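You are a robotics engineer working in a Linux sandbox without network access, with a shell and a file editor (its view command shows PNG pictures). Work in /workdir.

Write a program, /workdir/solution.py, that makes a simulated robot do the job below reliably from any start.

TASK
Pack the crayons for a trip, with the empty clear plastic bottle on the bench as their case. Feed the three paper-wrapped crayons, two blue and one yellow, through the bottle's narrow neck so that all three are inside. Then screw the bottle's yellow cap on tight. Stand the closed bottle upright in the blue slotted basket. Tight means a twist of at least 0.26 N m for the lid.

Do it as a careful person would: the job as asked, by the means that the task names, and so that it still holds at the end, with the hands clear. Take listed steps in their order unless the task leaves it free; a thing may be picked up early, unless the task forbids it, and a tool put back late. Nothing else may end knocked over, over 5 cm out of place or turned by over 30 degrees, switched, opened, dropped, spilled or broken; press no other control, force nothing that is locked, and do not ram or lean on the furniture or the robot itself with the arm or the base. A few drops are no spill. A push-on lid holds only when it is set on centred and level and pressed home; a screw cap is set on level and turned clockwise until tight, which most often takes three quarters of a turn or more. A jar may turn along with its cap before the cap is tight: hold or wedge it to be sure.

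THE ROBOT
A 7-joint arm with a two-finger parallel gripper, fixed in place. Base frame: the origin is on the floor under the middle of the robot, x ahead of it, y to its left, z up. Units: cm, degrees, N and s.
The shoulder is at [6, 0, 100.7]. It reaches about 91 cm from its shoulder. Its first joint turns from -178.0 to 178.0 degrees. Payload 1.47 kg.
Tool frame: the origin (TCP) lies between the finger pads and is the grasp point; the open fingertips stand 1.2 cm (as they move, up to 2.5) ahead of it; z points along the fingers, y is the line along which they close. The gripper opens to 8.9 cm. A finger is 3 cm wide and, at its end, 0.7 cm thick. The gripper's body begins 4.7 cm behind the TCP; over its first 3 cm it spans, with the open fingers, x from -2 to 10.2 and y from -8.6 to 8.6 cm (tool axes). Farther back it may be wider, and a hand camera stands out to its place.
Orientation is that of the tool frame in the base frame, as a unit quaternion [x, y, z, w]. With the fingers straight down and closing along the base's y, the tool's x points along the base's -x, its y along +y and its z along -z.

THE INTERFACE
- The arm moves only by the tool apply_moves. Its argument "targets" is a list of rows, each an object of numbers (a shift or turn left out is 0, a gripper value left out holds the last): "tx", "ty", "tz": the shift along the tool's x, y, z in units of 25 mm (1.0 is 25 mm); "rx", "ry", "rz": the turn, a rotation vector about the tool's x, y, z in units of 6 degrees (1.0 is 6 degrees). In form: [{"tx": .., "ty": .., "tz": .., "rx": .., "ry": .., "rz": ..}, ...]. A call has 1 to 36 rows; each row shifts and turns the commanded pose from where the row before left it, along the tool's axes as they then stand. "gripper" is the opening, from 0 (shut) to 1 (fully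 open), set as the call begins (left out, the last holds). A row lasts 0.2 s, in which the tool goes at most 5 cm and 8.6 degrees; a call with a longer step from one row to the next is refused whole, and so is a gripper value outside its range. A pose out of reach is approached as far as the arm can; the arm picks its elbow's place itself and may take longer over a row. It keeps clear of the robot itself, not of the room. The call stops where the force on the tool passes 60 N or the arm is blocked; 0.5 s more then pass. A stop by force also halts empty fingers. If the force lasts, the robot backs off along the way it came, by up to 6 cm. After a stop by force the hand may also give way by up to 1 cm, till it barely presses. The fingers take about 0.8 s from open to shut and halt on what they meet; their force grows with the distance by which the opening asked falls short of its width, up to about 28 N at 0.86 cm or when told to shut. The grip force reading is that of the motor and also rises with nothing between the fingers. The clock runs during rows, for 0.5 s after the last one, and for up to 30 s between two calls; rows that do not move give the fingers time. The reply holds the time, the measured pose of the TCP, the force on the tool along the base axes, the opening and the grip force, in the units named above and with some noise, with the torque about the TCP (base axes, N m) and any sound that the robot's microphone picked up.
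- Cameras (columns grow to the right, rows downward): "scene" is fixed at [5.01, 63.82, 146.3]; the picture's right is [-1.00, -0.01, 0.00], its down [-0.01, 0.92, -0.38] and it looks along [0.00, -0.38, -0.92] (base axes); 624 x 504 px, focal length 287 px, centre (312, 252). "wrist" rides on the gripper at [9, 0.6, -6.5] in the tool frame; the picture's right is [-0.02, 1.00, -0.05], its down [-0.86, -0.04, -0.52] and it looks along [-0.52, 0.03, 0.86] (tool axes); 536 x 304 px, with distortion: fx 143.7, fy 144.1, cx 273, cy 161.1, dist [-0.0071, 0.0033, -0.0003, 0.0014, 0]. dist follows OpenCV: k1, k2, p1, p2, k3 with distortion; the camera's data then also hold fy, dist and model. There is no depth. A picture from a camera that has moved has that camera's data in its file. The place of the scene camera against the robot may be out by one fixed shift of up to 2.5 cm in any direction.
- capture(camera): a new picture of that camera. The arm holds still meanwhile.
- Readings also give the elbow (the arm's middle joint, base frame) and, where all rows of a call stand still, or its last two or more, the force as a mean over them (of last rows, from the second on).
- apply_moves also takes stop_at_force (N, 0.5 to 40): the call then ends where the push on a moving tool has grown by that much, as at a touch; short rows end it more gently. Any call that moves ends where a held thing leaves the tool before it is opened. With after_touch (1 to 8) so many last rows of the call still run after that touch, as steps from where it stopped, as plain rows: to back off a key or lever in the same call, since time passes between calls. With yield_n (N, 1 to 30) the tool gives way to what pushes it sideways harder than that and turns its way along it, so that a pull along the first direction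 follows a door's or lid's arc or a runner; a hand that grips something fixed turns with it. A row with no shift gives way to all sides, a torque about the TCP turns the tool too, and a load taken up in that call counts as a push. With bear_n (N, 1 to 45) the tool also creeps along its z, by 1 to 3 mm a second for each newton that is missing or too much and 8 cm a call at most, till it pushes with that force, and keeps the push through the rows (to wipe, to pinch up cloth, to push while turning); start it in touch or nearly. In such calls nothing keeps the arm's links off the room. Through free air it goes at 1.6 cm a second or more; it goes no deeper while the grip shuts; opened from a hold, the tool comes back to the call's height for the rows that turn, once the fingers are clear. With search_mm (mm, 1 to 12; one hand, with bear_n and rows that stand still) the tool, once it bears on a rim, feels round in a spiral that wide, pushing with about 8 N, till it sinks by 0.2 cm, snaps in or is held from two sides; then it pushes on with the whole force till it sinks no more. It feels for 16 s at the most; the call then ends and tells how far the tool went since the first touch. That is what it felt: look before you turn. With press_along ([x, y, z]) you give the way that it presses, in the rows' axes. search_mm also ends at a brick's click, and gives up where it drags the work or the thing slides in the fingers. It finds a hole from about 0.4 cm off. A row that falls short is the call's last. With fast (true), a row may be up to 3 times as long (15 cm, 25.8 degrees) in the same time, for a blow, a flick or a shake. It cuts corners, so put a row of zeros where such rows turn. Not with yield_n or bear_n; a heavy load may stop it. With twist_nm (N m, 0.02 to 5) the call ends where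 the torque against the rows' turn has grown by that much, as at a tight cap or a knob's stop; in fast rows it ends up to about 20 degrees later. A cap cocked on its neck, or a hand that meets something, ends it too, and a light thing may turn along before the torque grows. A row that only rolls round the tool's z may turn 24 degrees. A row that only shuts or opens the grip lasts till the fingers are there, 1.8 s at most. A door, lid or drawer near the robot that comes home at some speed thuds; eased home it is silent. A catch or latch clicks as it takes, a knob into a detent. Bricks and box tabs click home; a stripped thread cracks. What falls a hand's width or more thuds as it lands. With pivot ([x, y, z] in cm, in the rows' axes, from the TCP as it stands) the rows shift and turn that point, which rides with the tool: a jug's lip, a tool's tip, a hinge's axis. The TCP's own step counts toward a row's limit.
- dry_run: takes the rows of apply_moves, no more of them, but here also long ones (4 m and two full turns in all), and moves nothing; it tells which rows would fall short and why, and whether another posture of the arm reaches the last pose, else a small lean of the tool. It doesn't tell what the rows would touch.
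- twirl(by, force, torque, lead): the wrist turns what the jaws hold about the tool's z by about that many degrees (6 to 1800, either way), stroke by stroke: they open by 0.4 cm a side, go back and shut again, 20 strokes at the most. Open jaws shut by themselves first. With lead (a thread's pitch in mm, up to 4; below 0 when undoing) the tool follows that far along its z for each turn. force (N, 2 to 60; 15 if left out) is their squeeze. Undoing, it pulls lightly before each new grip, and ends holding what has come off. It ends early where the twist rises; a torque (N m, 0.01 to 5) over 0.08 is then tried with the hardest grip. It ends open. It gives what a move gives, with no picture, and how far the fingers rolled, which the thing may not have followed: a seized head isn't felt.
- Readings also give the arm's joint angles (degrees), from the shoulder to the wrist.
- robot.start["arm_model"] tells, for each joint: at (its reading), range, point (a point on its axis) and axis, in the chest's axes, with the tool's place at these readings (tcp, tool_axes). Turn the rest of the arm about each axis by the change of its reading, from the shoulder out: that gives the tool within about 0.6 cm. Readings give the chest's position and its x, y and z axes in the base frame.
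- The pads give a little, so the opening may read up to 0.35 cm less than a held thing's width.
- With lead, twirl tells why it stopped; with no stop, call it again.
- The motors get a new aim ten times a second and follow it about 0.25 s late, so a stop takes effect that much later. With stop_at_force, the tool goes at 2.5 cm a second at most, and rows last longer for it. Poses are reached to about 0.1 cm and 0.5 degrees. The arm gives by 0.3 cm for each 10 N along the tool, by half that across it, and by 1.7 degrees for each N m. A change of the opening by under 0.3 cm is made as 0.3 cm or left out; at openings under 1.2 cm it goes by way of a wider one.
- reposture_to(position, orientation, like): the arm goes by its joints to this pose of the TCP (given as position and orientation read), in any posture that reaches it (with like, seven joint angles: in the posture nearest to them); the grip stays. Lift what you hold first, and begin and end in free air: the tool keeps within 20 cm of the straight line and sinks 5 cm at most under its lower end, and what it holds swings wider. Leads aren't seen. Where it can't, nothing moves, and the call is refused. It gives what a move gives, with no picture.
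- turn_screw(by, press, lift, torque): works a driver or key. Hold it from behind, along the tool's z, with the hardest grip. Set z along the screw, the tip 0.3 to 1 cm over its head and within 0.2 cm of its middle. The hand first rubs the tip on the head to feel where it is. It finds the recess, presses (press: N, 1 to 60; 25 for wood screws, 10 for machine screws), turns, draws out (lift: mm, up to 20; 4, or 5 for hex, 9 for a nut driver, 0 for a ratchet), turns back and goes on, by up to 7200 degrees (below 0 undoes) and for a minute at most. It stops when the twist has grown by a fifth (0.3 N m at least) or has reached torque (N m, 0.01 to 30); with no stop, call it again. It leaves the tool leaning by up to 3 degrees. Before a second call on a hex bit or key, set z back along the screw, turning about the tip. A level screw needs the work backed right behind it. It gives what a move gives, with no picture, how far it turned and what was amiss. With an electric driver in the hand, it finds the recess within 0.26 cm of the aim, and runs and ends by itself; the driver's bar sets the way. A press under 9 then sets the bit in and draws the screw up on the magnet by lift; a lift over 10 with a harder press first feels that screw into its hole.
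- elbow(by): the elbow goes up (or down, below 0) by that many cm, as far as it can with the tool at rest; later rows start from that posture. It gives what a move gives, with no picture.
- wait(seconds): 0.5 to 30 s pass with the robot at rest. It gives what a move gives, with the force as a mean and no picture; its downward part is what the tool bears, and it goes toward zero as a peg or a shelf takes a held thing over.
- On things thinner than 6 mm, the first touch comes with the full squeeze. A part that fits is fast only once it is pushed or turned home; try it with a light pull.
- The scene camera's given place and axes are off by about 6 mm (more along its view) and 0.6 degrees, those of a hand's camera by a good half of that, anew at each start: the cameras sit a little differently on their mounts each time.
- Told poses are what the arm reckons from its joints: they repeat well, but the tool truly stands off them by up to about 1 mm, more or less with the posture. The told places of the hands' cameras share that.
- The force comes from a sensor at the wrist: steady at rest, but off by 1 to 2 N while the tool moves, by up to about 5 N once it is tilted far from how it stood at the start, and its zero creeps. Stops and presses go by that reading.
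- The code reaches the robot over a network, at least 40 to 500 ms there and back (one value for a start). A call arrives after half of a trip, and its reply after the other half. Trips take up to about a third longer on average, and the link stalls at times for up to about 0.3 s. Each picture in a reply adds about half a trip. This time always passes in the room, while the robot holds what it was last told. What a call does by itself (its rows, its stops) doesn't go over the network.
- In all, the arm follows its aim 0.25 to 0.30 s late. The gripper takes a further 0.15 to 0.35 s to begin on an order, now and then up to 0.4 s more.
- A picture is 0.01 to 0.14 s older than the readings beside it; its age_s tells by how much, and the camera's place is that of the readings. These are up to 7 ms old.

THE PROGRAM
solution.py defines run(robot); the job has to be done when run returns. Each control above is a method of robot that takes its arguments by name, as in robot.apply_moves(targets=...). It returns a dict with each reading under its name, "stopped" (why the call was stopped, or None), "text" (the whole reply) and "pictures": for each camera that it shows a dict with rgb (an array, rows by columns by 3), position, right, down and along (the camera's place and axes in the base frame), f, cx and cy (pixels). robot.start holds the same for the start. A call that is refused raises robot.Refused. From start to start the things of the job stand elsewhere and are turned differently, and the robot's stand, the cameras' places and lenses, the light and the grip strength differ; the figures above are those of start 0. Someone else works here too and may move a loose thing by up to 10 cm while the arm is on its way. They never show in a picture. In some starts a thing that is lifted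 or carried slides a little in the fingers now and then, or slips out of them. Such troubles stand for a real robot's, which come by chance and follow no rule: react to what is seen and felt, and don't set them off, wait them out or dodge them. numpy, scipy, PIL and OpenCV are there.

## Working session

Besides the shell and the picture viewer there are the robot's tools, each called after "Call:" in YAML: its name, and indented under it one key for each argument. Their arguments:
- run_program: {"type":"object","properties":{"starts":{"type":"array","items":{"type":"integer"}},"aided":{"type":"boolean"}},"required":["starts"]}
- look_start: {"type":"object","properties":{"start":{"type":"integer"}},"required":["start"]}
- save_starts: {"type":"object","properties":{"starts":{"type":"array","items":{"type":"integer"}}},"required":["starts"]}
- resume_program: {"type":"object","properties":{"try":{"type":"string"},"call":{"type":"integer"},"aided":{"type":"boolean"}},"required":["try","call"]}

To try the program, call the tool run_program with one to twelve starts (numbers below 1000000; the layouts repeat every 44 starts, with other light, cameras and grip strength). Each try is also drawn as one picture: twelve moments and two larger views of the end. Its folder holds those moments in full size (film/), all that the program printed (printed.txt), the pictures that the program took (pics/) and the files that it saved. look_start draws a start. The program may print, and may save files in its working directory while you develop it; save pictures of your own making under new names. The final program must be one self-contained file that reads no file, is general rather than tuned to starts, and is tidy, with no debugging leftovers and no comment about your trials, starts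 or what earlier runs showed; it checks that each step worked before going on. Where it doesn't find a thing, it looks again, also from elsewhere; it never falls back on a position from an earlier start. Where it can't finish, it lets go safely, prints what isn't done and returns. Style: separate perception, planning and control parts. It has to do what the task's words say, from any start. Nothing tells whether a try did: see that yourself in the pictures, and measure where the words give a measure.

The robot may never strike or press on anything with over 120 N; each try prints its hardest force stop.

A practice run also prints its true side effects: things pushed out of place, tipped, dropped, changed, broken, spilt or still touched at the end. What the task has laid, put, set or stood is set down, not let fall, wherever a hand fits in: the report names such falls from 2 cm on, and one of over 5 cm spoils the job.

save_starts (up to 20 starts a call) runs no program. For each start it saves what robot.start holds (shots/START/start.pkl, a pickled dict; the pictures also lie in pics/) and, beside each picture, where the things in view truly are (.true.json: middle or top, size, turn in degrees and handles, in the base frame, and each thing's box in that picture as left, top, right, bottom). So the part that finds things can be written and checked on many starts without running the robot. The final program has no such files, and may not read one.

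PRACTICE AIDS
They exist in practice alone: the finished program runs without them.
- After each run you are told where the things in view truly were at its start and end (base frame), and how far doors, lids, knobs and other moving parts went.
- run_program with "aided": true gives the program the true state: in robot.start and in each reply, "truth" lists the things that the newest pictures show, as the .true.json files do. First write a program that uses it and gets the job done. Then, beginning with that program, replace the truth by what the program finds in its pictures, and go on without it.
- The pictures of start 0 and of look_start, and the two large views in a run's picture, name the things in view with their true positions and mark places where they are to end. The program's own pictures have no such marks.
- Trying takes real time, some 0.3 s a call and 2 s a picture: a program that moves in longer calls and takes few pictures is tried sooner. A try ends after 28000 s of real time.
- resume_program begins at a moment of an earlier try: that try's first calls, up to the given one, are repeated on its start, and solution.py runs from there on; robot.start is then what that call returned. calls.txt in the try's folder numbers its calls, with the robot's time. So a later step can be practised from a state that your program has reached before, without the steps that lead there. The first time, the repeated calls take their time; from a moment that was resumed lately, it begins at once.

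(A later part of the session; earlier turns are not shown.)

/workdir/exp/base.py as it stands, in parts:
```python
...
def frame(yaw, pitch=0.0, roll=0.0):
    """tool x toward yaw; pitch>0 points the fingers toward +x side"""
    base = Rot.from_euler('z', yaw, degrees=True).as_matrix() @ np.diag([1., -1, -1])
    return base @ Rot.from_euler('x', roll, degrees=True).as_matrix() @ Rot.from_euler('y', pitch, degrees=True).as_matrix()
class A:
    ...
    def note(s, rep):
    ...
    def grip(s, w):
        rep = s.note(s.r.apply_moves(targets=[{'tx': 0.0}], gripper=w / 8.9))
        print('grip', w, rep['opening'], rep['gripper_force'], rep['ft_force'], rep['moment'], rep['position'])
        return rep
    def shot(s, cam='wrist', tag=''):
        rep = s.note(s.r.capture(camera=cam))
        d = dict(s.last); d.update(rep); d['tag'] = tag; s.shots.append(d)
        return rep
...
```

Call:
run_program:
  starts: [14,58,102,9,12,13]
  aided: true

```text
start 14: the program ran to its end; ended at 36 s after 23 calls; force stops 0; side effects: bottle is still touched; picture: runs/010_start14/film.png
truly, at the start (base frame, cm): crayon middle [21.2, 39.1, 75.6], turned 89.0 degrees; crayon middle [0.3, 54.6, 75.6], turned 3.0 degrees; crayon middle [8.2, 59.1, 75.6], turned -53.0 degrees; water bottle middle [17.5, 46.9, 85.8], turned -60.0 degrees; blue waste basket top [54.8, 30.7, 75.5], turned 45.0 degrees; waste basket middle [54.8, 30.7, 85.7], turned 45.0 degrees; lid middle [37.0, 37.4, 75.8], turned 40.0 degrees
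truly, at the end (base frame, cm): crayon middle [21.2, 39.1, 75.6], turned 89.0 degrees; bottle top [20.2, 47.0, 75.6], turned -59.0 degrees; crayon middle [0.3, 54.6, 75.6], turned 3.0 degrees; crayon middle [8.2, 59.1, 75.6], turned -53.0 degrees; water bottle middle [20.2, 47.1, 85.8], turned -59.0 degrees; blue waste basket top [54.8, 30.7, 75.5], turned 45.0 degrees; lid middle [37.0, 37.4, 75.8], turned 40.0 degrees; outer folded bag strip middle [39.2, 62.5, 76.4], its own corners [[27.4, 59.5, 75.2], [35.7, 50.8, 75.2], [43.4, 58.2, 75.2], [35.2, 66.9, 75.2]], 37% lying open; green basket's bag middle [23.8, 78.4, 89.0]; bin bag roll middle [40.7, 63.9, 77.1], turned -46.0 degrees; green basket's bag drawstring middle [24.0, 79.3, 89.3]; waste basket middle [24.0, 78.3, 85.7], turned 44.0 degrees; inner folded bag strip middle [40.7, 63.8, 76.8], its own corners [[35.2, 66.9, 75.2], [43.5, 58.3, 75.2], [45.1, 59.7, 75.3], [36.8, 68.4, 75.3]], 15% lying open; orange peel middle [23.9, 78.3, 83.2], turned 114.0 degrees; paper ball middle [48.6, 50.0, 77.5], turned 3.0 degrees; wad of stained kitchen paper middle [24.1, 78.5, 79.1], turned 129.0 degrees
go  [ 30.  30. 115.] err [-0.02 -0.02 -0.04] 0.41 F [0.3, 0.0, -0.2] M [0.01, 0.03, 0.01] op 8.87  q [21.3, -36.1, 21.3, 122.9, 14.1, 71.5, -6.1] []
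go  [ 17.5  46.9 102.5] err [-0.14  0.1   0.11] 0.42 F [-0.1, 0.3, -0.3] M [-0.03, -0.01, 0.0] op 4.99  q [32.8, 0.8, 43.8, 106.6, -0.5, 72.5, -13.3] []
go  [ 17.5  46.9 102.5] err [ 0.04 -0.07  0.06] 0.16 F [-0.2, 0.1, -0.2] M [-0.01, -0.04, -0.01] op 4.99  q [32.7, 1.1, 43.7, 106.4, -0.6, 72.9, -13.4] []
go  [17.5 46.9 97.8] err [-0.02 -0.07 -0.06] 0.00 F [0.1, 0.2, -0.3] M [-0.03, 0.02, 0.0] op 4.99  q [33.1, 2.9, 43.8, 112.8, -2.0, 65.3, -12.3] []
grip 0 2.6 27.9 [-0.2, 0.1, 0.2] [0.0, -0.01, 0.0] [17.5, 46.82, 97.75]
   p [17.53 47.15 97.75] F [ 0.4 -1.9 18.4] M [0.   0.06 0.  ] cop [-0.83  2.39] k 0.0000 mu 0.11 2.6 27.6 
   p [17.52 47.26 97.74] F [-0.3  0.1 19.7] M [-0.01  0.02  0.03] cop [ 0.25 -0.17] k 0.0015 mu 0.02 2.6 27.6 
   p [17.5  47.22 97.73] F [-0.2 -0.8 19.8] M [-0.06 -0.02  0.07] cop [0.33 0.63] k 0.0035 mu 0.04 2.6 27.3 
   p [17.51 47.22 97.72] F [-0.4  1.  19.5] M [-0.06 -0.07  0.07] cop [ 0.83 -1.49] k 0.0036 mu 0.06 2.6 28.4 
   p [17.52 47.22 97.71] F [-0.4 -0.2 19.9] M [-0.02  0.02 -0.1 ] cop [0.36 0.13] k -0.0050 mu 0.02 2.6 28.5 
   p [17.54 47.22 97.7 ] F [-0.2 -0.2 19.4] M [ 0.01  0.02 -0.07] cop [0.14 0.29] k -0.0036 mu 0.01 2.6 28.5 
   p [17.57 47.22 97.7 ] F [-0.2 -0.4 19.8] M [ 0.02  0.07 -0.09] cop [-0.12  0.57] k -0.0045 mu 0.02 2.6 27.4 
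   p [17.5  47.   97.71] F [0.  0.5 5.3] M [ 0.11 -0.16  0.01] cop [ 3.02 -0.1 ] k 0.0019 mu 0.09 2.6 28.1 
   p [17.91 46.99 97.72] F [-0.8  0.2  6.4] M [0.04 0.08 0.01] cop [ 1.64 -0.1 ] k 0.0016 mu 0.13 2.6 27.6 
   p [18.36 47.01 97.7 ] F [-0.9 -0.1  5.9] M [0.06 0.06 0.  ] cop [2.51 1.41] k 0.0000 mu 0.15 2.6 28.3 
   p [18.77 47.04 97.7 ] F [-0.3 -0.1  6. ] M [0.01 0.15 0.  ] cop [-1.34  0.55] k 0.0000 mu 0.05 2.6 27.9 
   p [19.25 47.04 97.7 ] F [-0.8 -0.3  5.6] M [0.05 0.06 0.  ] cop [2.23 2.13] k 0.0000 mu 0.15 2.6 27.6 
   p [19.79 46.97 97.72] F [-0.7  0.1  5.8] M [0.05 0.08 0.01] cop [1.41 0.46] k 0.0017 mu 0.12 2.6 27.3 
   p [20.29 47.01 97.7 ] F [-0.9 -0.6  6.3] M [0.04 0.04 0.  ] cop [2.67 2.83] k 0.0000 mu 0.17 2.6 27.8 
{'name': 'water bottle', 'centre': [20.2, 47.1, 85.8], 'size': [6.4, 6.4, 21.3], 'yaw': -59.0, 'tilt': 0, 'foot_top_z': [75.2, 96.5]}

start 58: the program ran to its end; ended at 32 s after 23 calls; force stops 0; side effects: bottle is still touched; picture: runs/010_start58/film.png
truly, at the start (base frame, cm): crayon middle [21.2, 39.1, 75.6], turned 89.0 degrees; bottle top [17.5, 46.9, 75.6], turned -60.0 degrees; crayon middle [0.3, 54.6, 75.6], turned 3.0 degrees; crayon middle [8.2, 59.1, 75.6], turned -53.0 degrees; water bottle middle [17.5, 46.9, 85.8], turned -60.0 degrees; waste basket middle [54.8, 30.7, 85.7], turned 45.0 degrees; lid middle [37.0, 37.4, 75.8], turned 40.0 degrees
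truly, at the end (base frame, cm): crayon middle [21.2, 39.1, 75.6], turned 89.0 degrees; bottle top [20.2, 47.1, 75.6], turned -59.0 degrees; crayon middle [0.3, 54.6, 75.6], turned 3.0 degrees; crayon middle [8.2, 59.1, 75.6], turned -53.0 degrees; water bottle middle [20.2, 47.1, 85.8], turned -59.0 degrees; lid middle [37.0, 37.4, 75.8], turned 40.0 degrees; outer folded bag strip middle [39.3, 62.5, 76.4], its own corners [[27.4, 59.5, 75.2], [35.7, 50.8, 75.2], [43.5, 58.2, 75.2], [35.2, 66.9, 75.2]], 37% lying open; green basket's bag middle [23.8, 78.4, 89.0]; green basket's bag drawstring middle [24.0, 79.2, 89.3]; bin bag roll middle [40.7, 63.9, 77.1], turned -46.0 degrees; waste basket middle [24.0, 78.3, 85.7], turned 44.0 degrees; inner folded bag strip middle [40.7, 63.8, 76.8], its own corners [[35.2, 66.9, 75.2], [43.5, 58.3, 75.2], [45.1, 59.7, 75.3], [36.8, 68.4, 75.3]], 15% lying open; paper ball middle [48.6, 50.0, 77.5], turned 3.0 degrees; wad of stained kitchen paper middle [24.1, 78.4, 79.1], turned 129.0 degrees; waste basket middle [54.8, 30.7, 85.7], turned 45.0 degrees; orange peel middle [57.3, 52.3, 75.8], turned 59.0 degrees
go  [ 30.  30. 115.] err [-0.01 -0.03  0.04] 0.18 F [0.0, 0.1, -0.5] M [0.01, -0.02, 0.0] op 8.89  q [32.8, -34.1, 13.8, 123.1, 7.8, 70.2, -0.8] []
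go  [ 17.5  46.9 102.5] err [-0.01  0.1   0.02] 0.23 F [0.1, 0.1, -0.2] M [0.0, 0.02, 0.0] op 4.99  q [45.3, 1.2, 31.2, 106.1, -0.7, 73.0, -13.1] []
go  [ 17.5  46.9 102.5] err [ 0.09 -0.11  0.01] 0.26 F [0.1, -0.1, -0.5] M [0.02, 0.0, 0.0] op 4.99  q [45.1, 0.6, 31.1, 106.8, -0.2, 72.5, -13.7] []
go  [17.5 46.9 97.8] err [-0.11  0.08  0.03] 0.08 F [-0.2, 0.4, 0.1] M [-0.05, -0.03, 0.0] op 4.99  q [45.4, 2.4, 31.4, 112.6, -1.3, 65.1, -12.7] []
grip 0 2.6 27.9 [-0.1, 0.3, 0.0] [-0.04, -0.01, 0.0] [17.39, 46.96, 97.79]
   p [17.51 47.25 97.8 ] F [-0.2 -2.3 21.1] M [-0.12  0.12  0.01] cop [-0.35  1.95] k 0.0005 mu 0.11 2.6 28.0 
   p [17.39 47.38 97.78] F [-1.5 -0.3 19.9] M [0.02 0.06 0.05] cop [1.44 0.45] k 0.0025 mu 0.08 2.6 28.3 
   p [17.52 47.37 97.78] F [-0.2  0.2 19.9] M [-0.05 -0.02  0.1 ] cop [ 0.33 -0.48] k 0.0050 mu 0.01 2.6 27.8 
   p [17.53 47.36 97.77] F [ 0.5 -0.6 20. ] M [-0.02 -0.01  0.08] cop [-0.53  0.59] k 0.0040 mu 0.04 2.6 28.7 
   p [17.54 47.37 97.77] F [ 0.8  0.7 19.7] M [-0.05  0.11 -0.09] cop [-1.5  -1.07] k -0.0046 mu 0.05 2.6 27.8 
   p [17.5  47.39 97.76] F [ 0.6  0.1 19.4] M [ 0.04 -0.02 -0.12] cop [-0.61  0.09] k -0.0062 mu 0.03 2.6 28.2 
   p [17.49 47.42 97.79] F [-0.1 -0.7 21.6] M [-0.03  0.06 -0.09] cop [-0.17  0.61] k -0.0042 mu 0.03 2.6 27.7 
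   p [17.45 47.15 97.77] F [0.5 1.1 6.3] M [ 0.1  -0.07  0.01] cop [-0.72 -2.45] k 0.0016 mu 0.19 2.6 28.0 
   p [17.78 47.12 97.74] F [-1.3  0.2  7.1] M [-0.06  0.2  -0.01] cop [ 1.41 -1.5 ] k -0.0014 mu 0.19 2.6 27.7 
   p [18.3  47.07 97.76] F [-1.3  0.4  5.7] M [-0.11  0.13 -0.01] cop [ 2.99 -3.55] k -0.0018 mu 0.24 2.6 27.9 
   p [18.83 47.08 97.75] F [-1.3  0.5  5.7] M [-0.1   0.14 -0.01] cop [ 2.81 -3.78] k -0.0018 mu 0.24 2.6 27.4 
   p [19.27 47.09 97.78] F [-1.3  0.6  5.8] M [-0.08  0.12 -0.01] cop [ 3.11 -3.77] k -0.0017 mu 0.25 2.6 28.2 
   p [19.7  47.11 97.78] F [-1.3  0.3  5.8] M [-0.07  0.13 -0.01] cop [ 2.94 -2.4 ] k -0.0017 mu 0.23 2.6 28.3 
   p [20.23 47.1  97.77] F [-1.2  0.   6. ] M [ 0.01  0.13 -0.01] cop [2.45 0.17] k -0.0017 mu 0.20 2.6 28.2 
{'name': 'water bottle', 'centre': [20.2, 47.1, 85.8], 'size': [6.4, 6.4, 21.3], 'yaw': -59.0, 'tilt': 0, 'foot_top_z': [75.2, 96.5]}

start 102: the program ran to its end; ended at 35 s after 23 calls; force stops 0; side effects: bottle is still touched; picture: runs/010_start102/film.png
truly, at the start (base frame, cm): crayon middle [21.2, 39.1, 75.6], turned 89.0 degrees; bottle top [17.5, 46.9, 75.6], turned -60.0 degrees; crayon middle [0.3, 54.6, 75.6], turned 3.0 degrees; crayon middle [8.2, 59.1, 75.6], turned -53.0 degrees; water bottle middle [17.5, 46.9, 85.8], turned -60.0 degrees; blue waste basket top [54.8, 30.7, 75.5], turned 45.0 degrees
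truly, at the end (base frame, cm): crayon middle [21.2, 39.1, 75.6], turned 89.0 degrees; bottle top [20.3, 47.0, 75.6], turned -60.0 degrees; crayon middle [0.3, 54.6, 75.6], turned 3.0 degrees; crayon middle [8.2, 59.1, 75.6], turned -53.0 degrees; water bottle middle [20.3, 47.0, 85.8], turned -60.0 degrees; blue waste basket top [54.8, 30.7, 75.5], turned 45.0 degrees; lid middle [37.0, 37.4, 75.8], turned 40.0 degrees; outer folded bag strip middle [39.2, 62.5, 76.4], its own corners [[27.4, 59.5, 75.2], [35.7, 50.8, 75.2], [43.4, 58.2, 75.2], [35.2, 66.9, 75.2]], 37% lying open; green basket's bag middle [23.8, 78.4, 89.0]; bin bag roll middle [40.7, 63.9, 77.1], turned -46.0 degrees; green basket's bag drawstring middle [24.0, 79.3, 89.3]; inner folded bag strip middle [40.7, 63.8, 76.8], its own corners [[35.2, 66.9, 75.2], [43.5, 58.3, 75.2], [45.1, 59.7, 75.3], [36.8, 68.4, 75.3]], 15% lying open; waste basket middle [24.0, 78.3, 85.7], turned 44.0 degrees; orange peel middle [23.9, 78.3, 83.2], turned 114.0 degrees; paper ball middle [48.6, 50.0, 77.5], turned 3.0 degrees; wad of stained kitchen paper middle [24.1, 78.5, 79.1], turned 129.0 degrees
go  [ 30.  30. 115.] err [ 0.05 -0.01 -0.02] 0.27 F [0.4, -0.5, 0.6] M [0.04, 0.08, 0.03] op 8.88  q [64.5, -33.0, -8.0, 122.9, -9.0, 70.5, 13.4] []
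go  [ 17.5  46.9 102.5] err [-0.04  0.09  0.08] 0.38 F [0.5, -0.4, 0.1] M [0.06, 0.07, 0.01] op 5.01  q [79.1, 0.7, -2.8, 106.5, -0.1, 72.5, -13.9] []
go  [ 17.5  46.9 102.5] err [-0.01 -0.03 -0.07] 0.46 F [0.0, -0.1, 0.1] M [0.01, 0.01, 0.0] op 5.01  q [78.9, 1.1, -2.8, 106.2, 0.3, 73.1, -14.0] []
go  [17.5 46.9 97.8] err [ 0.11 -0.02 -0.03] 0.08 F [0.0, -0.1, -0.1] M [0.01, 0.01, 0.01] op 5.01  q [78.3, 2.5, -2.3, 112.2, 0.3, 65.7, -14.2] []
grip 0 2.61 27.8 [0.2, -0.1, -0.2] [0.02, 0.02, 0.0] [17.59, 46.87, 97.8]
   p [17.58 47.23 97.81] F [-0.5 -2.7 19.9] M [-0.14  0.08  0.01] cop [0.18 2.43] k 0.0005 mu 0.14 2.61 28.1 
   p [17.55 47.32 97.78] F [-1.   1.4 18.6] M [ 0.18 -0.05  0.07] cop [ 1.51 -0.77] k 0.0038 mu 0.09 2.61 27.7 
   p [17.68 47.33 97.78] F [ 1.  -0.2 20.7] M [-0.1   0.11 -0.07] cop [-1.65 -0.26] k -0.0034 mu 0.05 2.61 28.2 
   p [17.73 47.31 97.78] F [ 1.8  0.4 19. ] M [-0.03 -0.13  0.05] cop [-1.5  -0.64] k 0.0026 mu 0.10 2.61 27.7 
   p [17.67 47.28 97.78] F [-0.6 -0.8 19.3] M [ 0.03 -0.03 -0.08] cop [0.87 1.11] k -0.0041 mu 0.05 2.61 28.8 
   p [17.65 47.26 97.78] F [ 0.5  0.  20.8] M [-0.07  0.   -0.11] cop [-0.56 -0.34] k -0.0053 mu 0.02 2.61 27.5 
   p [17.6  47.33 97.76] F [ 0.   0.5 19.2] M [ 0.11  0.26 -0.08] cop [-1.35 -0.03] k -0.0042 mu 0.03 2.61 27.5 
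   p [17.54 47.09 97.78] F [0.6 0.6 6.8] M [ 0.18  0.09 -0.02] cop [-3.36  0.61] k -0.0029 mu 0.12 2.61 28.0 
   p [17.94 47.04 97.79] F [-1.  -0.3  5.5] M [0.16 0.14 0.02] cop [1.65 4.17] k 0.0036 mu 0.19 2.61 27.7 
   p [18.45 47.05 97.79] F [-0.7 -0.4  5.4] M [0.12 0.18 0.03] cop [-0.34  3.93] k 0.0056 mu 0.15 2.61 27.7 
   p [18.92 47.06 97.8 ] F [-0.9 -0.5  7.3] M [0.03 0.2  0.01] cop [0.11 1.99] k 0.0014 mu 0.14 2.61 28.0 
   p [19.39 47.04 97.77] F [-1.  -0.6  8. ] M [0.03 0.15 0.02] cop [1.01 2.11] k 0.0025 mu 0.15 2.61 28.2 
   p [19.83 47.02 97.76] F [-1.   0.   5.8] M [0.1  0.13 0.02] cop [1.74 1.72] k 0.0034 mu 0.17 2.61 27.2 
   p [20.32 46.99 97.75] F [-1.  -0.4  6.2] M [0.04 0.14 0.01] cop [1.47 2.14] k 0.0016 mu 0.17 2.61 27.3 
{'name': 'water bottle', 'centre': [20.3, 47.0, 85.8], 'size': [6.4, 6.4, 21.3], 'yaw': -60.0, 'tilt': 0, 'foot_top_z': [75.2, 96.5]}

start 9: the program ran to its end; ended at 36 s after 23 calls; force stops 0; side effects: bottle is still touched; picture: runs/010_start9/film.png
truly, at the start (base frame, cm): crayon middle [19.8, 33.7, 75.8], turned 57.0 degrees; bottle top [33.2, 41.0, 75.8], turned 166.0 degrees; crayon middle [16.8, 56.4, 75.8], turned -33.0 degrees; crayon middle [31.3, 32.5, 75.8], turned 128.0 degrees; water bottle middle [33.2, 41.0, 86.1], turned 166.0 degrees; blue waste basket top [54.4, 28.8, 75.8], turned 29.0 degrees
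truly, at the end (base frame, cm): crayon middle [19.8, 33.7, 75.8], turned 57.0 degrees; bottle top [35.9, 41.2, 75.8], turned 166.0 degrees; crayon middle [16.8, 56.4, 75.8], turned -33.0 degrees; crayon middle [31.3, 32.5, 75.8], turned 128.0 degrees; water bottle middle [36.0, 41.2, 86.1], turned 166.0 degrees; blue waste basket top [54.4, 28.8, 75.8], turned 29.0 degrees; paper ball middle [41.9, 39.5, 77.7], turned -33.0 degrees; waste basket middle [54.4, 28.8, 85.9], turned 29.0 degrees; lid middle [38.7, 28.5, 76.1], turned 30.0 degrees; orange peel middle [50.3, 52.2, 76.1], turned 36.0 degrees; outer folded bag strip middle [38.0, 61.4, 76.6], its own corners [[26.3, 58.1, 75.4], [34.8, 49.6, 75.4], [42.3, 57.2, 75.5], [33.8, 65.7, 75.5]], 37% lying open; bin bag roll middle [39.4, 62.8, 77.3], turned -45.0 degrees; inner folded bag strip middle [39.4, 62.8, 77.0], its own corners [[33.9, 65.7, 75.5], [42.4, 57.2, 75.5], [43.9, 58.8, 75.5], [35.4, 67.2, 75.5]], 15% lying open; paper cup middle [59.9, 59.5, 81.4], turned 60.0 degrees; paper ball middle [67.1, 49.3, 77.8], turned -3.0 degrees; green basket's bag middle [22.2, 76.9, 89.3]
go  [ 30.  30. 115.] err [-0.02  0.03  0.08] 0.21 F [0.0, 0.1, 0.1] M [-0.02, 0.01, 0.0] op 8.88  q [46.3, -32.8, 4.5, 123.0, 0.7, 69.9, 5.3] []
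go  [ 33.2  41.  102.7] err [0.08 0.03 0.  ] 0.28 F [0.2, -0.1, 0.0] M [0.01, 0.03, 0.0] op 5.0  q [53.2, 2.7, 3.4, 103.9, -0.4, 73.3, -33.4] []
go  [ 33.2  41.  102.7] err [-0.02  0.03 -0.04] 0.23 F [-0.1, 0.3, 0.2] M [-0.05, -0.01, 0.0] op 5.0  q [53.2, 2.5, 3.4, 104.2, -0.4, 73.2, -33.2] []
go  [33.2 41.  98. ] err [-0.03 -0.05 -0.03] 0.11 F [0.2, 0.1, -0.1] M [-0.02, 0.03, 0.0] op 5.0  q [52.8, 3.7, 3.8, 110.5, -0.5, 65.8, -33.1] []
grip 0 2.52 27.8 [0.1, 0.4, 0.2] [-0.07, -0.01, 0.0] [33.17, 40.95, 98.0]
   p [33.32 41.27 97.98] F [-2.  -1.7 20.7] M [0.02 0.12 0.01] cop [1.65 1.99] k 0.0005 mu 0.13 2.52 27.8 
   p [33.26 41.34 97.92] F [-2.3  0.8 18.7] M [0.03 0.09 0.04] cop [ 2.36 -0.83] k 0.0021 mu 0.13 2.52 27.7 
   p [33.43 41.28 97.88] F [ 0.1  0.2 19.7] M [-0.05  0.02  0.14] cop [-0.22 -0.49] k 0.0071 mu 0.01 2.52 27.7 
   p [33.44 41.27 97.85] F [ 0.4 -0.4 19.8] M [0.15 0.02 0.12] cop [-0.57  1.22] k 0.0061 mu 0.03 2.52 27.9 
   p [33.41 41.28 97.84] F [ 0.   0.5 19.8] M [-0.05  0.03 -0.11] cop [-0.15 -0.84] k -0.0056 mu 0.03 2.52 28.3 
   p [33.47 41.25 97.83] F [-0.2  0.3 20. ] M [-0.04  0.03 -0.13] cop [ 0.08 -0.55] k -0.0065 mu 0.02 2.52 27.4 
   p [33.38 41.3  97.84] F [-1.2  0.3 20.3] M [ 0.    0.24 -0.08] cop [ 0.18 -0.34] k -0.0039 mu 0.06 2.52 27.8 
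   p [33.31 41.09 97.86] F [0.8 1.  6.2] M [ 0.1  -0.11  0.01] cop [-1.21 -2.11] k 0.0016 mu 0.21 2.52 27.6 
   p [33.65 41.03 97.85] F [-1.1  0.6  5.3] M [0.07 0.13 0.  ] cop [ 2.34 -1.29] k 0.0000 mu 0.24 2.52 27.9 
   p [34.06 41.09 97.86] F [-1.7  0.   7.4] M [-0.07  0.2  -0.01] cop [ 2.6  -0.95] k -0.0014 mu 0.23 2.52 28.0 
   p [34.62 41.05 97.83] F [-1.3 -0.1  6. ] M [ 0.03  0.17 -0.01] cop [2.17 0.89] k -0.0017 mu 0.22 2.52 28.0 
   p [35.08 41.03 97.84] F [-1.4  0.   6. ] M [-0.01  0.14 -0.01] cop [ 3.06 -0.17] k -0.0017 mu 0.23 2.52 28.0 
   p [35.6  40.97 97.86] F [-1.  -0.1  5. ] M [-0.02  0.18 -0.01] cop [1.02 0.06] k -0.0020 mu 0.20 2.52 27.8 
   p [36.07 41.   97.84] F [-1.4  0.2  5.9] M [-0.02  0.16  0.  ] cop [ 2.77 -1.12] k 0.0000 mu 0.24 2.52 28.0 
{'name': 'water bottle', 'centre': [36.0, 41.2, 86.1], 'size': [6.4, 6.4, 21.3], 'yaw': 166.0, 'tilt': 0, 'foot_top_z': [75.4, 96.8]}

start 12: the program ran to its end; ended at 32 s after 23 calls; force stops 0; side effects: bottle is still touched; picture: runs/010_start12/film.png
truly, at the start (base frame, cm): crayon middle [13.6, 49.7, 76.0], turned -94.0 degrees; bottle top [30.4, 42.9, 76.0], turned 111.0 degrees; crayon middle [39.3, 42.0, 76.0], turned -53.0 degrees; water bottle middle [30.4, 42.9, 86.2], turned 111.0 degrees; waste basket middle [53.7, 34.5, 86.1], turned 44.0 degrees; lid middle [38.1, 30.1, 76.2], turned 81.0 degrees; paper ball middle [43.3, 47.9, 77.7], turned -2.0 degrees
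truly, at the end (base frame, cm): crayon middle [13.6, 49.7, 76.0], turned -94.0 degrees; bottle top [32.9, 43.1, 76.0], turned 108.0 degrees; crayon middle [39.3, 42.0, 76.0], turned -53.0 degrees; water bottle middle [33.0, 43.0, 86.3], turned 108.0 degrees; blue waste basket top [53.7, 34.5, 76.0], turned 44.0 degrees; paper ball middle [43.3, 47.9, 77.7], turned -2.0 degrees; waste basket middle [53.7, 34.5, 86.1], turned 44.0 degrees; lid middle [38.1, 30.1, 76.2], turned 81.0 degrees; orange peel middle [45.2, 57.2, 76.2], turned 119.0 degrees; outer folded bag strip middle [37.2, 65.7, 76.8], its own corners [[25.5, 62.3, 75.6], [34.0, 53.9, 75.6], [41.5, 61.5, 75.6], [33.0, 69.9, 75.6]], 37% lying open; bin bag roll middle [38.6, 67.1, 77.5], turned -45.0 degrees; inner folded bag strip middle [38.6, 67.1, 77.2], its own corners [[33.0, 70.0, 75.6], [41.6, 61.6, 75.6], [43.1, 63.1, 75.7], [34.6, 71.5, 75.7]], 15% lying open; paper ball middle [61.4, 56.2, 78.1], turned 64.0 degrees; paper cup middle [60.5, 66.3, 81.4], turned 38.0 degrees; green basket's bag middle [21.3, 81.1, 89.4]; waste basket middle [21.5, 81.1, 86.1], turned 45.0 degrees
go  [ 30.  30. 115.] err [-0.09  0.07 -0.04] 0.29 F [0.4, -0.7, -0.3] M [0.11, 0.06, 0.04] op 8.89  q [38.1, -33.7, 10.3, 123.5, 5.1, 69.5, 2.0] []
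go  [ 30.4  42.9 102.9] err [ 0.   -0.05 -0.05] 0.49 F [-0.2, 0.1, -0.3] M [-0.04, -0.02, -0.01] op 5.02  q [46.0, 3.1, 14.7, 103.2, -0.8, 74.1, -29.4] []
go  [ 30.4  42.9 102.9] err [ 0.02 -0.02  0.04] 0.52 F [-0.2, 0.0, -0.1] M [0.0, -0.02, 0.0] op 5.02  q [46.1, 2.7, 14.7, 103.6, -1.0, 73.6, -28.5] []
go  [30.4 42.9 98.2] err [0.03 0.01 0.01] 0.08 F [0.5, -0.4, 0.2] M [0.06, 0.07, 0.0] op 5.02  q [45.9, 4.0, 15.0, 109.9, -1.4, 66.1, -28.2] []
grip 0 2.55 27.8 [0.2, -0.5, 0.2] [0.06, 0.05, 0.01] [30.39, 42.91, 98.19]
   p [30.51 43.22 98.2 ] F [-1.4 -1.9 20.6] M [-0.05  0.14  0.01] cop [0.89 1.89] k 0.0005 mu 0.11 2.55 27.7 
   p [30.39 43.3  98.15] F [-3.   0.1 18.9] M [0.02 0.14 0.04] cop [ 2.93 -0.02] k 0.0021 mu 0.16 2.55 28.0 
   p [30.65 43.3  98.16] F [ 1.4  1.2 20. ] M [-0.06 -0.02  0.04] cop [-1.52 -1.69] k 0.0020 mu 0.09 2.55 27.3 
   p [30.57 43.26 98.12] F [-0.1  0.1 20.1] M [-0.02 -0.06  0.11] cop [ 0.41 -0.21] k 0.0055 mu 0.01 2.55 28.0 
   p [30.62 43.22 98.11] F [-0.4 -1.2 20. ] M [-0.04 -0.06 -0.03] cop [0.76 1.19] k -0.0015 mu 0.06 2.55 28.2 
   p [30.6  43.28 98.1 ] F [ 0.1 -0.3 20.1] M [ 0.19  0.1  -0.09] cop [-0.61  1.29] k -0.0045 mu 0.02 2.51 27.5 
   p [30.54 43.31 98.07] F [-0.5 -1.2 20. ] M [ 0.19  0.14 -0.06] cop [-0.12  2.34] k -0.0030 mu 0.07 2.51 28.0 
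   p [30.45 43.08 98.14] F [0.4 0.9 6.1] M [ 0.14 -0.15  0.01] cop [ 0.94 -1.11] k 0.0016 mu 0.16 2.51 27.8 
   p [30.7  43.1  98.12] F [-1.5  0.7  6.6] M [ 0.08  0.27 -0.01] cop [ 1.16 -1.24] k -0.0015 mu 0.25 2.51 27.5 
   p [31.26 43.04 98.12] F [-1.5  0.3  6.1] M [ 0.01  0.3  -0.02] cop [ 0.76 -0.97] k -0.0033 mu 0.25 2.51 27.6 
   p [31.69 43.04 98.11] F [-1.8 -0.1  6. ] M [-0.02  0.26 -0.01] cop [2.6  0.05] k -0.0017 mu 0.30 2.51 28.3 
   p [32.17 43.03 98.12] F [-1.6 -0.3  6.3] M [ 0.04  0.28 -0.02] cop [1.42 1.73] k -0.0032 mu 0.26 2.51 27.5 
   p [32.66 42.97 98.1 ] F [-1.5 -0.1  4.8] M [ 0.03  0.17 -0.01] cop [3.68 1.11] k -0.0021 mu 0.31 2.51 27.5 
   p [33.14 43.03 98.12] F [-2.2  0.2  6.3] M [-0.09  0.2  -0.01] cop [ 4.89 -2.16] k -0.0016 mu 0.35 2.51 27.7 
{'name': 'water bottle', 'centre': [33.0, 43.0, 86.3], 'size': [6.4, 6.4, 21.3], 'yaw': 108.0, 'tilt': 1, 'foot_top_z': [75.6, 96.9]}

start 13: the program ran to its end; ended at 38 s after 23 calls; force stops 0; side effects: bottle is still touched; picture: runs/010_start13/film.png
truly, at the start (base frame, cm): crayon middle [15.6, 38.8, 77.4], turned 111.0 degrees; crayon middle [7.4, 49.3, 77.4], turned -4.0 degrees; crayon middle [29.7, 56.4, 77.4], turned 25.0 degrees; water bottle middle [28.3, 35.0, 87.6], turned -129.0 degrees; blue waste basket top [55.1, 30.0, 77.4], turned 34.0 degrees; waste basket middle [55.1, 30.0, 87.5], turned 34.0 degrees
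truly, at the end (base frame, cm): crayon middle [15.6, 38.8, 77.4], turned 111.0 degrees; bottle top [30.8, 35.2, 77.4], turned -132.0 degrees; crayon middle [7.4, 49.3, 77.4], turned -4.0 degrees; crayon middle [29.7, 56.4, 77.4], turned 25.0 degrees; water bottle middle [31.0, 35.2, 87.7], turned -132.0 degrees; blue waste basket top [55.1, 30.0, 77.4], turned 34.0 degrees; lid middle [43.1, 38.0, 77.6], turned 86.0 degrees; waste basket middle [55.1, 30.0, 87.5], turned 34.0 degrees; paper ball middle [45.0, 50.8, 79.2], turned -31.0 degrees; outer folded bag strip middle [40.4, 63.0, 78.2], its own corners [[28.5, 60.4, 77.0], [36.5, 51.4, 77.0], [44.5, 58.5, 77.1], [36.5, 67.5, 77.1]], 37% lying open; bin bag roll middle [41.9, 64.3, 78.9], turned -48.0 degrees; inner folded bag strip middle [41.9, 64.3, 78.6], its own corners [[36.6, 67.6, 77.1], [44.5, 58.6, 77.1], [46.1, 60.0, 77.1], [38.2, 69.0, 77.1]], 15% lying open; orange peel middle [54.8, 59.6, 77.6], turned 49.0 degrees
go  [ 30.  30. 115.] err [ 0.03  0.02 -0.01] 0.14 F [-0.4, 0.0, 0.4] M [-0.01, -0.06, -0.02] op 8.88  q [26.7, -34.9, 17.7, 123.0, 11.3, 70.7, -3.9] []
go  [ 28.3  35.  104.3] err [-0.08  0.01  0.01] 0.16 F [-0.2, 0.2, -0.1] M [-0.01, -0.02, 0.0] op 5.0  q [35.5, -13.3, 19.8, 117.5, 4.6, 75.2, -36.5] []
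go  [ 28.3  35.  104.3] err [ 0.04  0.02 -0.03] 0.00 F [-0.2, 0.0, 0.0] M [0.0, -0.03, 0.0] op 5.0  q [35.4, -13.2, 19.7, 117.5, 4.6, 75.0, -36.6] []
go  [28.3 35.  99.6] err [ 0.   -0.04  0.06] 0.16 F [-0.2, 0.0, 0.3] M [0.0, -0.03, 0.0] op 5.0  q [35.6, -12.3, 20.2, 124.3, 4.6, 67.4, -36.4] []
grip 0 2.56 28.4 [0.0, 0.2, 0.6] [-0.02, 0.01, 0.0] [28.31, 34.95, 99.67]
   p [28.42 35.22 99.68] F [-1.6 -2.1 19.9] M [0.02 0.1  0.  ] cop [1.35 2.54] k 0.0000 mu 0.13 2.56 28.1 
   p [28.34 35.36 99.67] F [-2.5 -0.3 19.9] M [0.13 0.06 0.04] cop [2.6 1. ] k 0.0020 mu 0.13 2.56 28.3 
   p [28.42 35.45 99.67] F [-0.6  2.5 20.2] M [ 0.07 -0.04 -0.04] cop [ 0.88 -2.51] k -0.0020 mu 0.13 2.56 27.6 
   p [28.55 35.38 99.62] F [ 1.7  0.7 20.1] M [ 0.03 -0.11  0.04] cop [-1.41 -0.66] k 0.0020 mu 0.09 2.56 28.2 
   p [28.42 35.41 99.57] F [-1.5  1.7 21.1] M [ 0.    0.06 -0.08] cop [ 1.36 -1.86] k -0.0038 mu 0.11 2.52 27.6 
   p [28.48 35.32 99.54] F [ 0.7  0.7 19.2] M [ 0.12  0.07 -0.04] cop [-1.21 -0.22] k -0.0021 mu 0.05 2.52 28.2 
   p [28.51 35.28 99.54] F [ 0.9  0.4 19.1] M [ 0.13  0.11 -0.1 ] cop [-1.66  0.2 ] k -0.0052 mu 0.05 2.52 27.9 
   p [28.4  35.17 99.57] F [0.8 0.5 7. ] M [ 0.09 -0.16  0.01] cop [-0.35 -0.36] k 0.0014 mu 0.13 2.52 28.3 
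   p [28.71 35.14 99.58] F [-1.5  0.8  6. ] M [ 0.13  0.22 -0.01] cop [ 2.11 -0.91] k -0.0017 mu 0.28 2.52 27.5 
   p [29.15 35.08 99.57] F [-2.3  0.1  7. ] M [ 0.07  0.35 -0.01] cop [2.59 0.67] k -0.0014 mu 0.33 2.52 27.7 
   p [29.6  35.1  99.59] F [-1.7 -0.2  4.9] M [ 0.04  0.24 -0.01] cop [3.12 1.76] k -0.0020 mu 0.35 2.52 27.7 
   p [30.11 35.1  99.58] F [-1.9  0.   4.8] M [0.02 0.21 0.  ] cop [4.77 0.42] k 0.0000 mu 0.40 2.52 27.7 
   p [30.62 35.09 99.59] F [-2.  -0.1  5.1] M [ 0.06  0.21 -0.01] cop [4.94 1.63] k -0.0020 mu 0.39 2.52 28.1 
   p [31.08 35.04 99.6 ] F [-2.1  0.1  5.4] M [ 0.06  0.23 -0.01] cop [4.72 0.68] k -0.0019 mu 0.39 2.52 27.8 
{'name': 'water bottle', 'centre': [31.0, 35.2, 87.7], 'size': [6.4, 6.4, 21.3], 'yaw': -132.0, 'tilt': 1, 'foot_top_z': [77.0, 98.4]}
```

```bash
cd /workdir; python3 -c "
import pickle
for s in pickle.load(open('runs/009_start14/shots.pkl','rb')):
    print(s['position'],s['orientation'],[(t['name'],t['centre'],t['tilt']) for t in s['truth'] if t['name'] in('water bottle','lid')])
"
```

```text
[17.56, 47.11, 115.03] [0.259, 0.966, -0.001, 0.0] [('water bottle', [17.6, 47.2, 85.8], 0), ('lid', [17.6, 47.2, 96.2], 0)]
[17.74, 48.11, 98.14] [0.675, 0.737, 0.022, -0.013] [('water bottle', [17.7, 48.2, 85.8], 0), ('lid', [17.8, 48.2, 96.2], 0)]
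[34.94, 59.55, 98.08] [0.837, 0.545, 0.043, -0.027] [('water bottle', [35.0, 59.7, 85.8], 0), ('lid', [35.0, 59.7, 96.2], 0)]
[35.06, 59.57, 98.96] [0.837, 0.545, 0.043, -0.027] [('water bottle', [35.1, 59.8, 86.7], 0), ('lid', [35.1, 59.8, 97.1], 0)]
[50.0, 27.72, 121.99] [0.953, 0.273, 0.125, -0.037] [('water bottle', [51.8, 29.0, 109.9], 9), ('lid', [50.4, 28.0, 120.1], 9)]
[55.65, 31.04, 98.49] [0.975, 0.218, 0.025, -0.013] [('water bottle', [54.4, 30.6, 86.4], 8), ('lid', [55.7, 31.1, 96.7], 8)]
[55.5, 31.04, 98.52] [0.976, 0.217, 0.022, -0.011] [('water bottle', [54.3, 30.6, 86.4], 8), ('lid', [55.6, 31.1, 96.7], 8)]
```

```bash
cd /workdir; cat > exp/base2.py <<'E'
import builtins
LOG = open('log.txt', 'w')
def print(*a): builtins.print(*a, file=LOG, flush=True)
class A2(A):
    def __init__(s, robot):
        super().__init__(robot); s.cp, s.cR = s.p, s.R
    def go(s, p, R=None, grip=None, step=4.0, turn=8.0, still=0, **kw):
        p = np.array(p, float); R = s.cR if R is None else R
        rows = s.rows(p, R, step, turn, s.cp, s.cR) + [{'tx': 0.0}] * still
        if grip is not None: kw['gripper'] = grip / 8.9
        for i in range(0, len(rows), 36):
            rep = s.note(s.r.apply_moves(targets=rows[i:i + 36], **kw))
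            if rep['stopped']: break
        s.cp, s.cR = p, R
        if rep['stopped'] or 'out of reach' in rep['text']: s.cp, s.cR = s.p, s.R; print('  STOP', rep['text'].split('\n')[-1][:200], 'reach' in rep['text'])
        return rep
A = A2
def show(a, tag=''):
    r = a.last; F = np.array(r['ft_force']); M = np.array(r['moment']); h = 0.231
    cop = np.array([(-h * F[0] - M[1]) / max(F[2], 1), (M[0] - h * F[1]) / max(F[2], 1)]) * 100
    print(tag, 'p', a.p, 'tilt', np.degrees(a.R[:2, 2]), 'cmd', a.cp - a.p, 'F', F, 'M', M, 'cop', cop, 'k %.4f' % (M[2] / max(F[2], 1)), r['opening'], r['gripper_force'])
def yaw_of(R): return np.degrees(np.arctan2(R[1, 0], R[0, 0]))
def press(a, xy, goals):
    for g in goals:
        F = a.last['ft_force'][2]
        sag = a.cp - a.p; bend = Rot.from_matrix(a.cR @ a.R.T).as_rotvec()
        if F < 4: p = np.array([*xy, a.cp[2] - 0.6]); R = frame(yaw_of(a.cR))
        else:
            p = np.array([*xy, a.p[2]]) + sag * g / F
            R = Rot.from_rotvec(bend * [g / F, g / F, 1]).as_matrix() @ frame(yaw_of(a.R))
        a.go(p, R, step=0.3); show(a, 'press%d' % g)
def spin(a, deg, rate=3.0, **kw):
    a.go(a.cp, a.cR @ Rot.from_euler('z', deg, degrees=True).as_matrix(), turn=rate, **kw); show(a, 'spin')
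E
cat > exp/e6.py <<'E'
def body(a, robot):
    a.go([30, 30, 115], frame(45, 20)); a.shot(); a.shot('scene')
    B = np.array(a.truth['water bottle']['centre']); z0, zt = a.truth['water bottle']['foot_top_z']
    a.go([B[0], B[1], zt + 6], frame(130), grip=5); a.shot()
    B = np.array(a.truth['water bottle']['centre'])
    a.go([B[0], B[1], zt + 6], frame(130), grip=5)
    a.go([B[0], B[1], zt + 1.2], step=1); a.grip(0)
    press(a, B[:2], (8, 16, 30, 30))
    for k in range(8): spin(a, 12)
    a.go([*a.p[:2], zt + 1.2], frame(yaw_of(a.R)), step=0.5); a.grip(5); a.go(a.p + [0, 0, 5])
E
cat exp/base.py exp/base2.py exp/e6.py > solution.py
```

```text
(no output)
```

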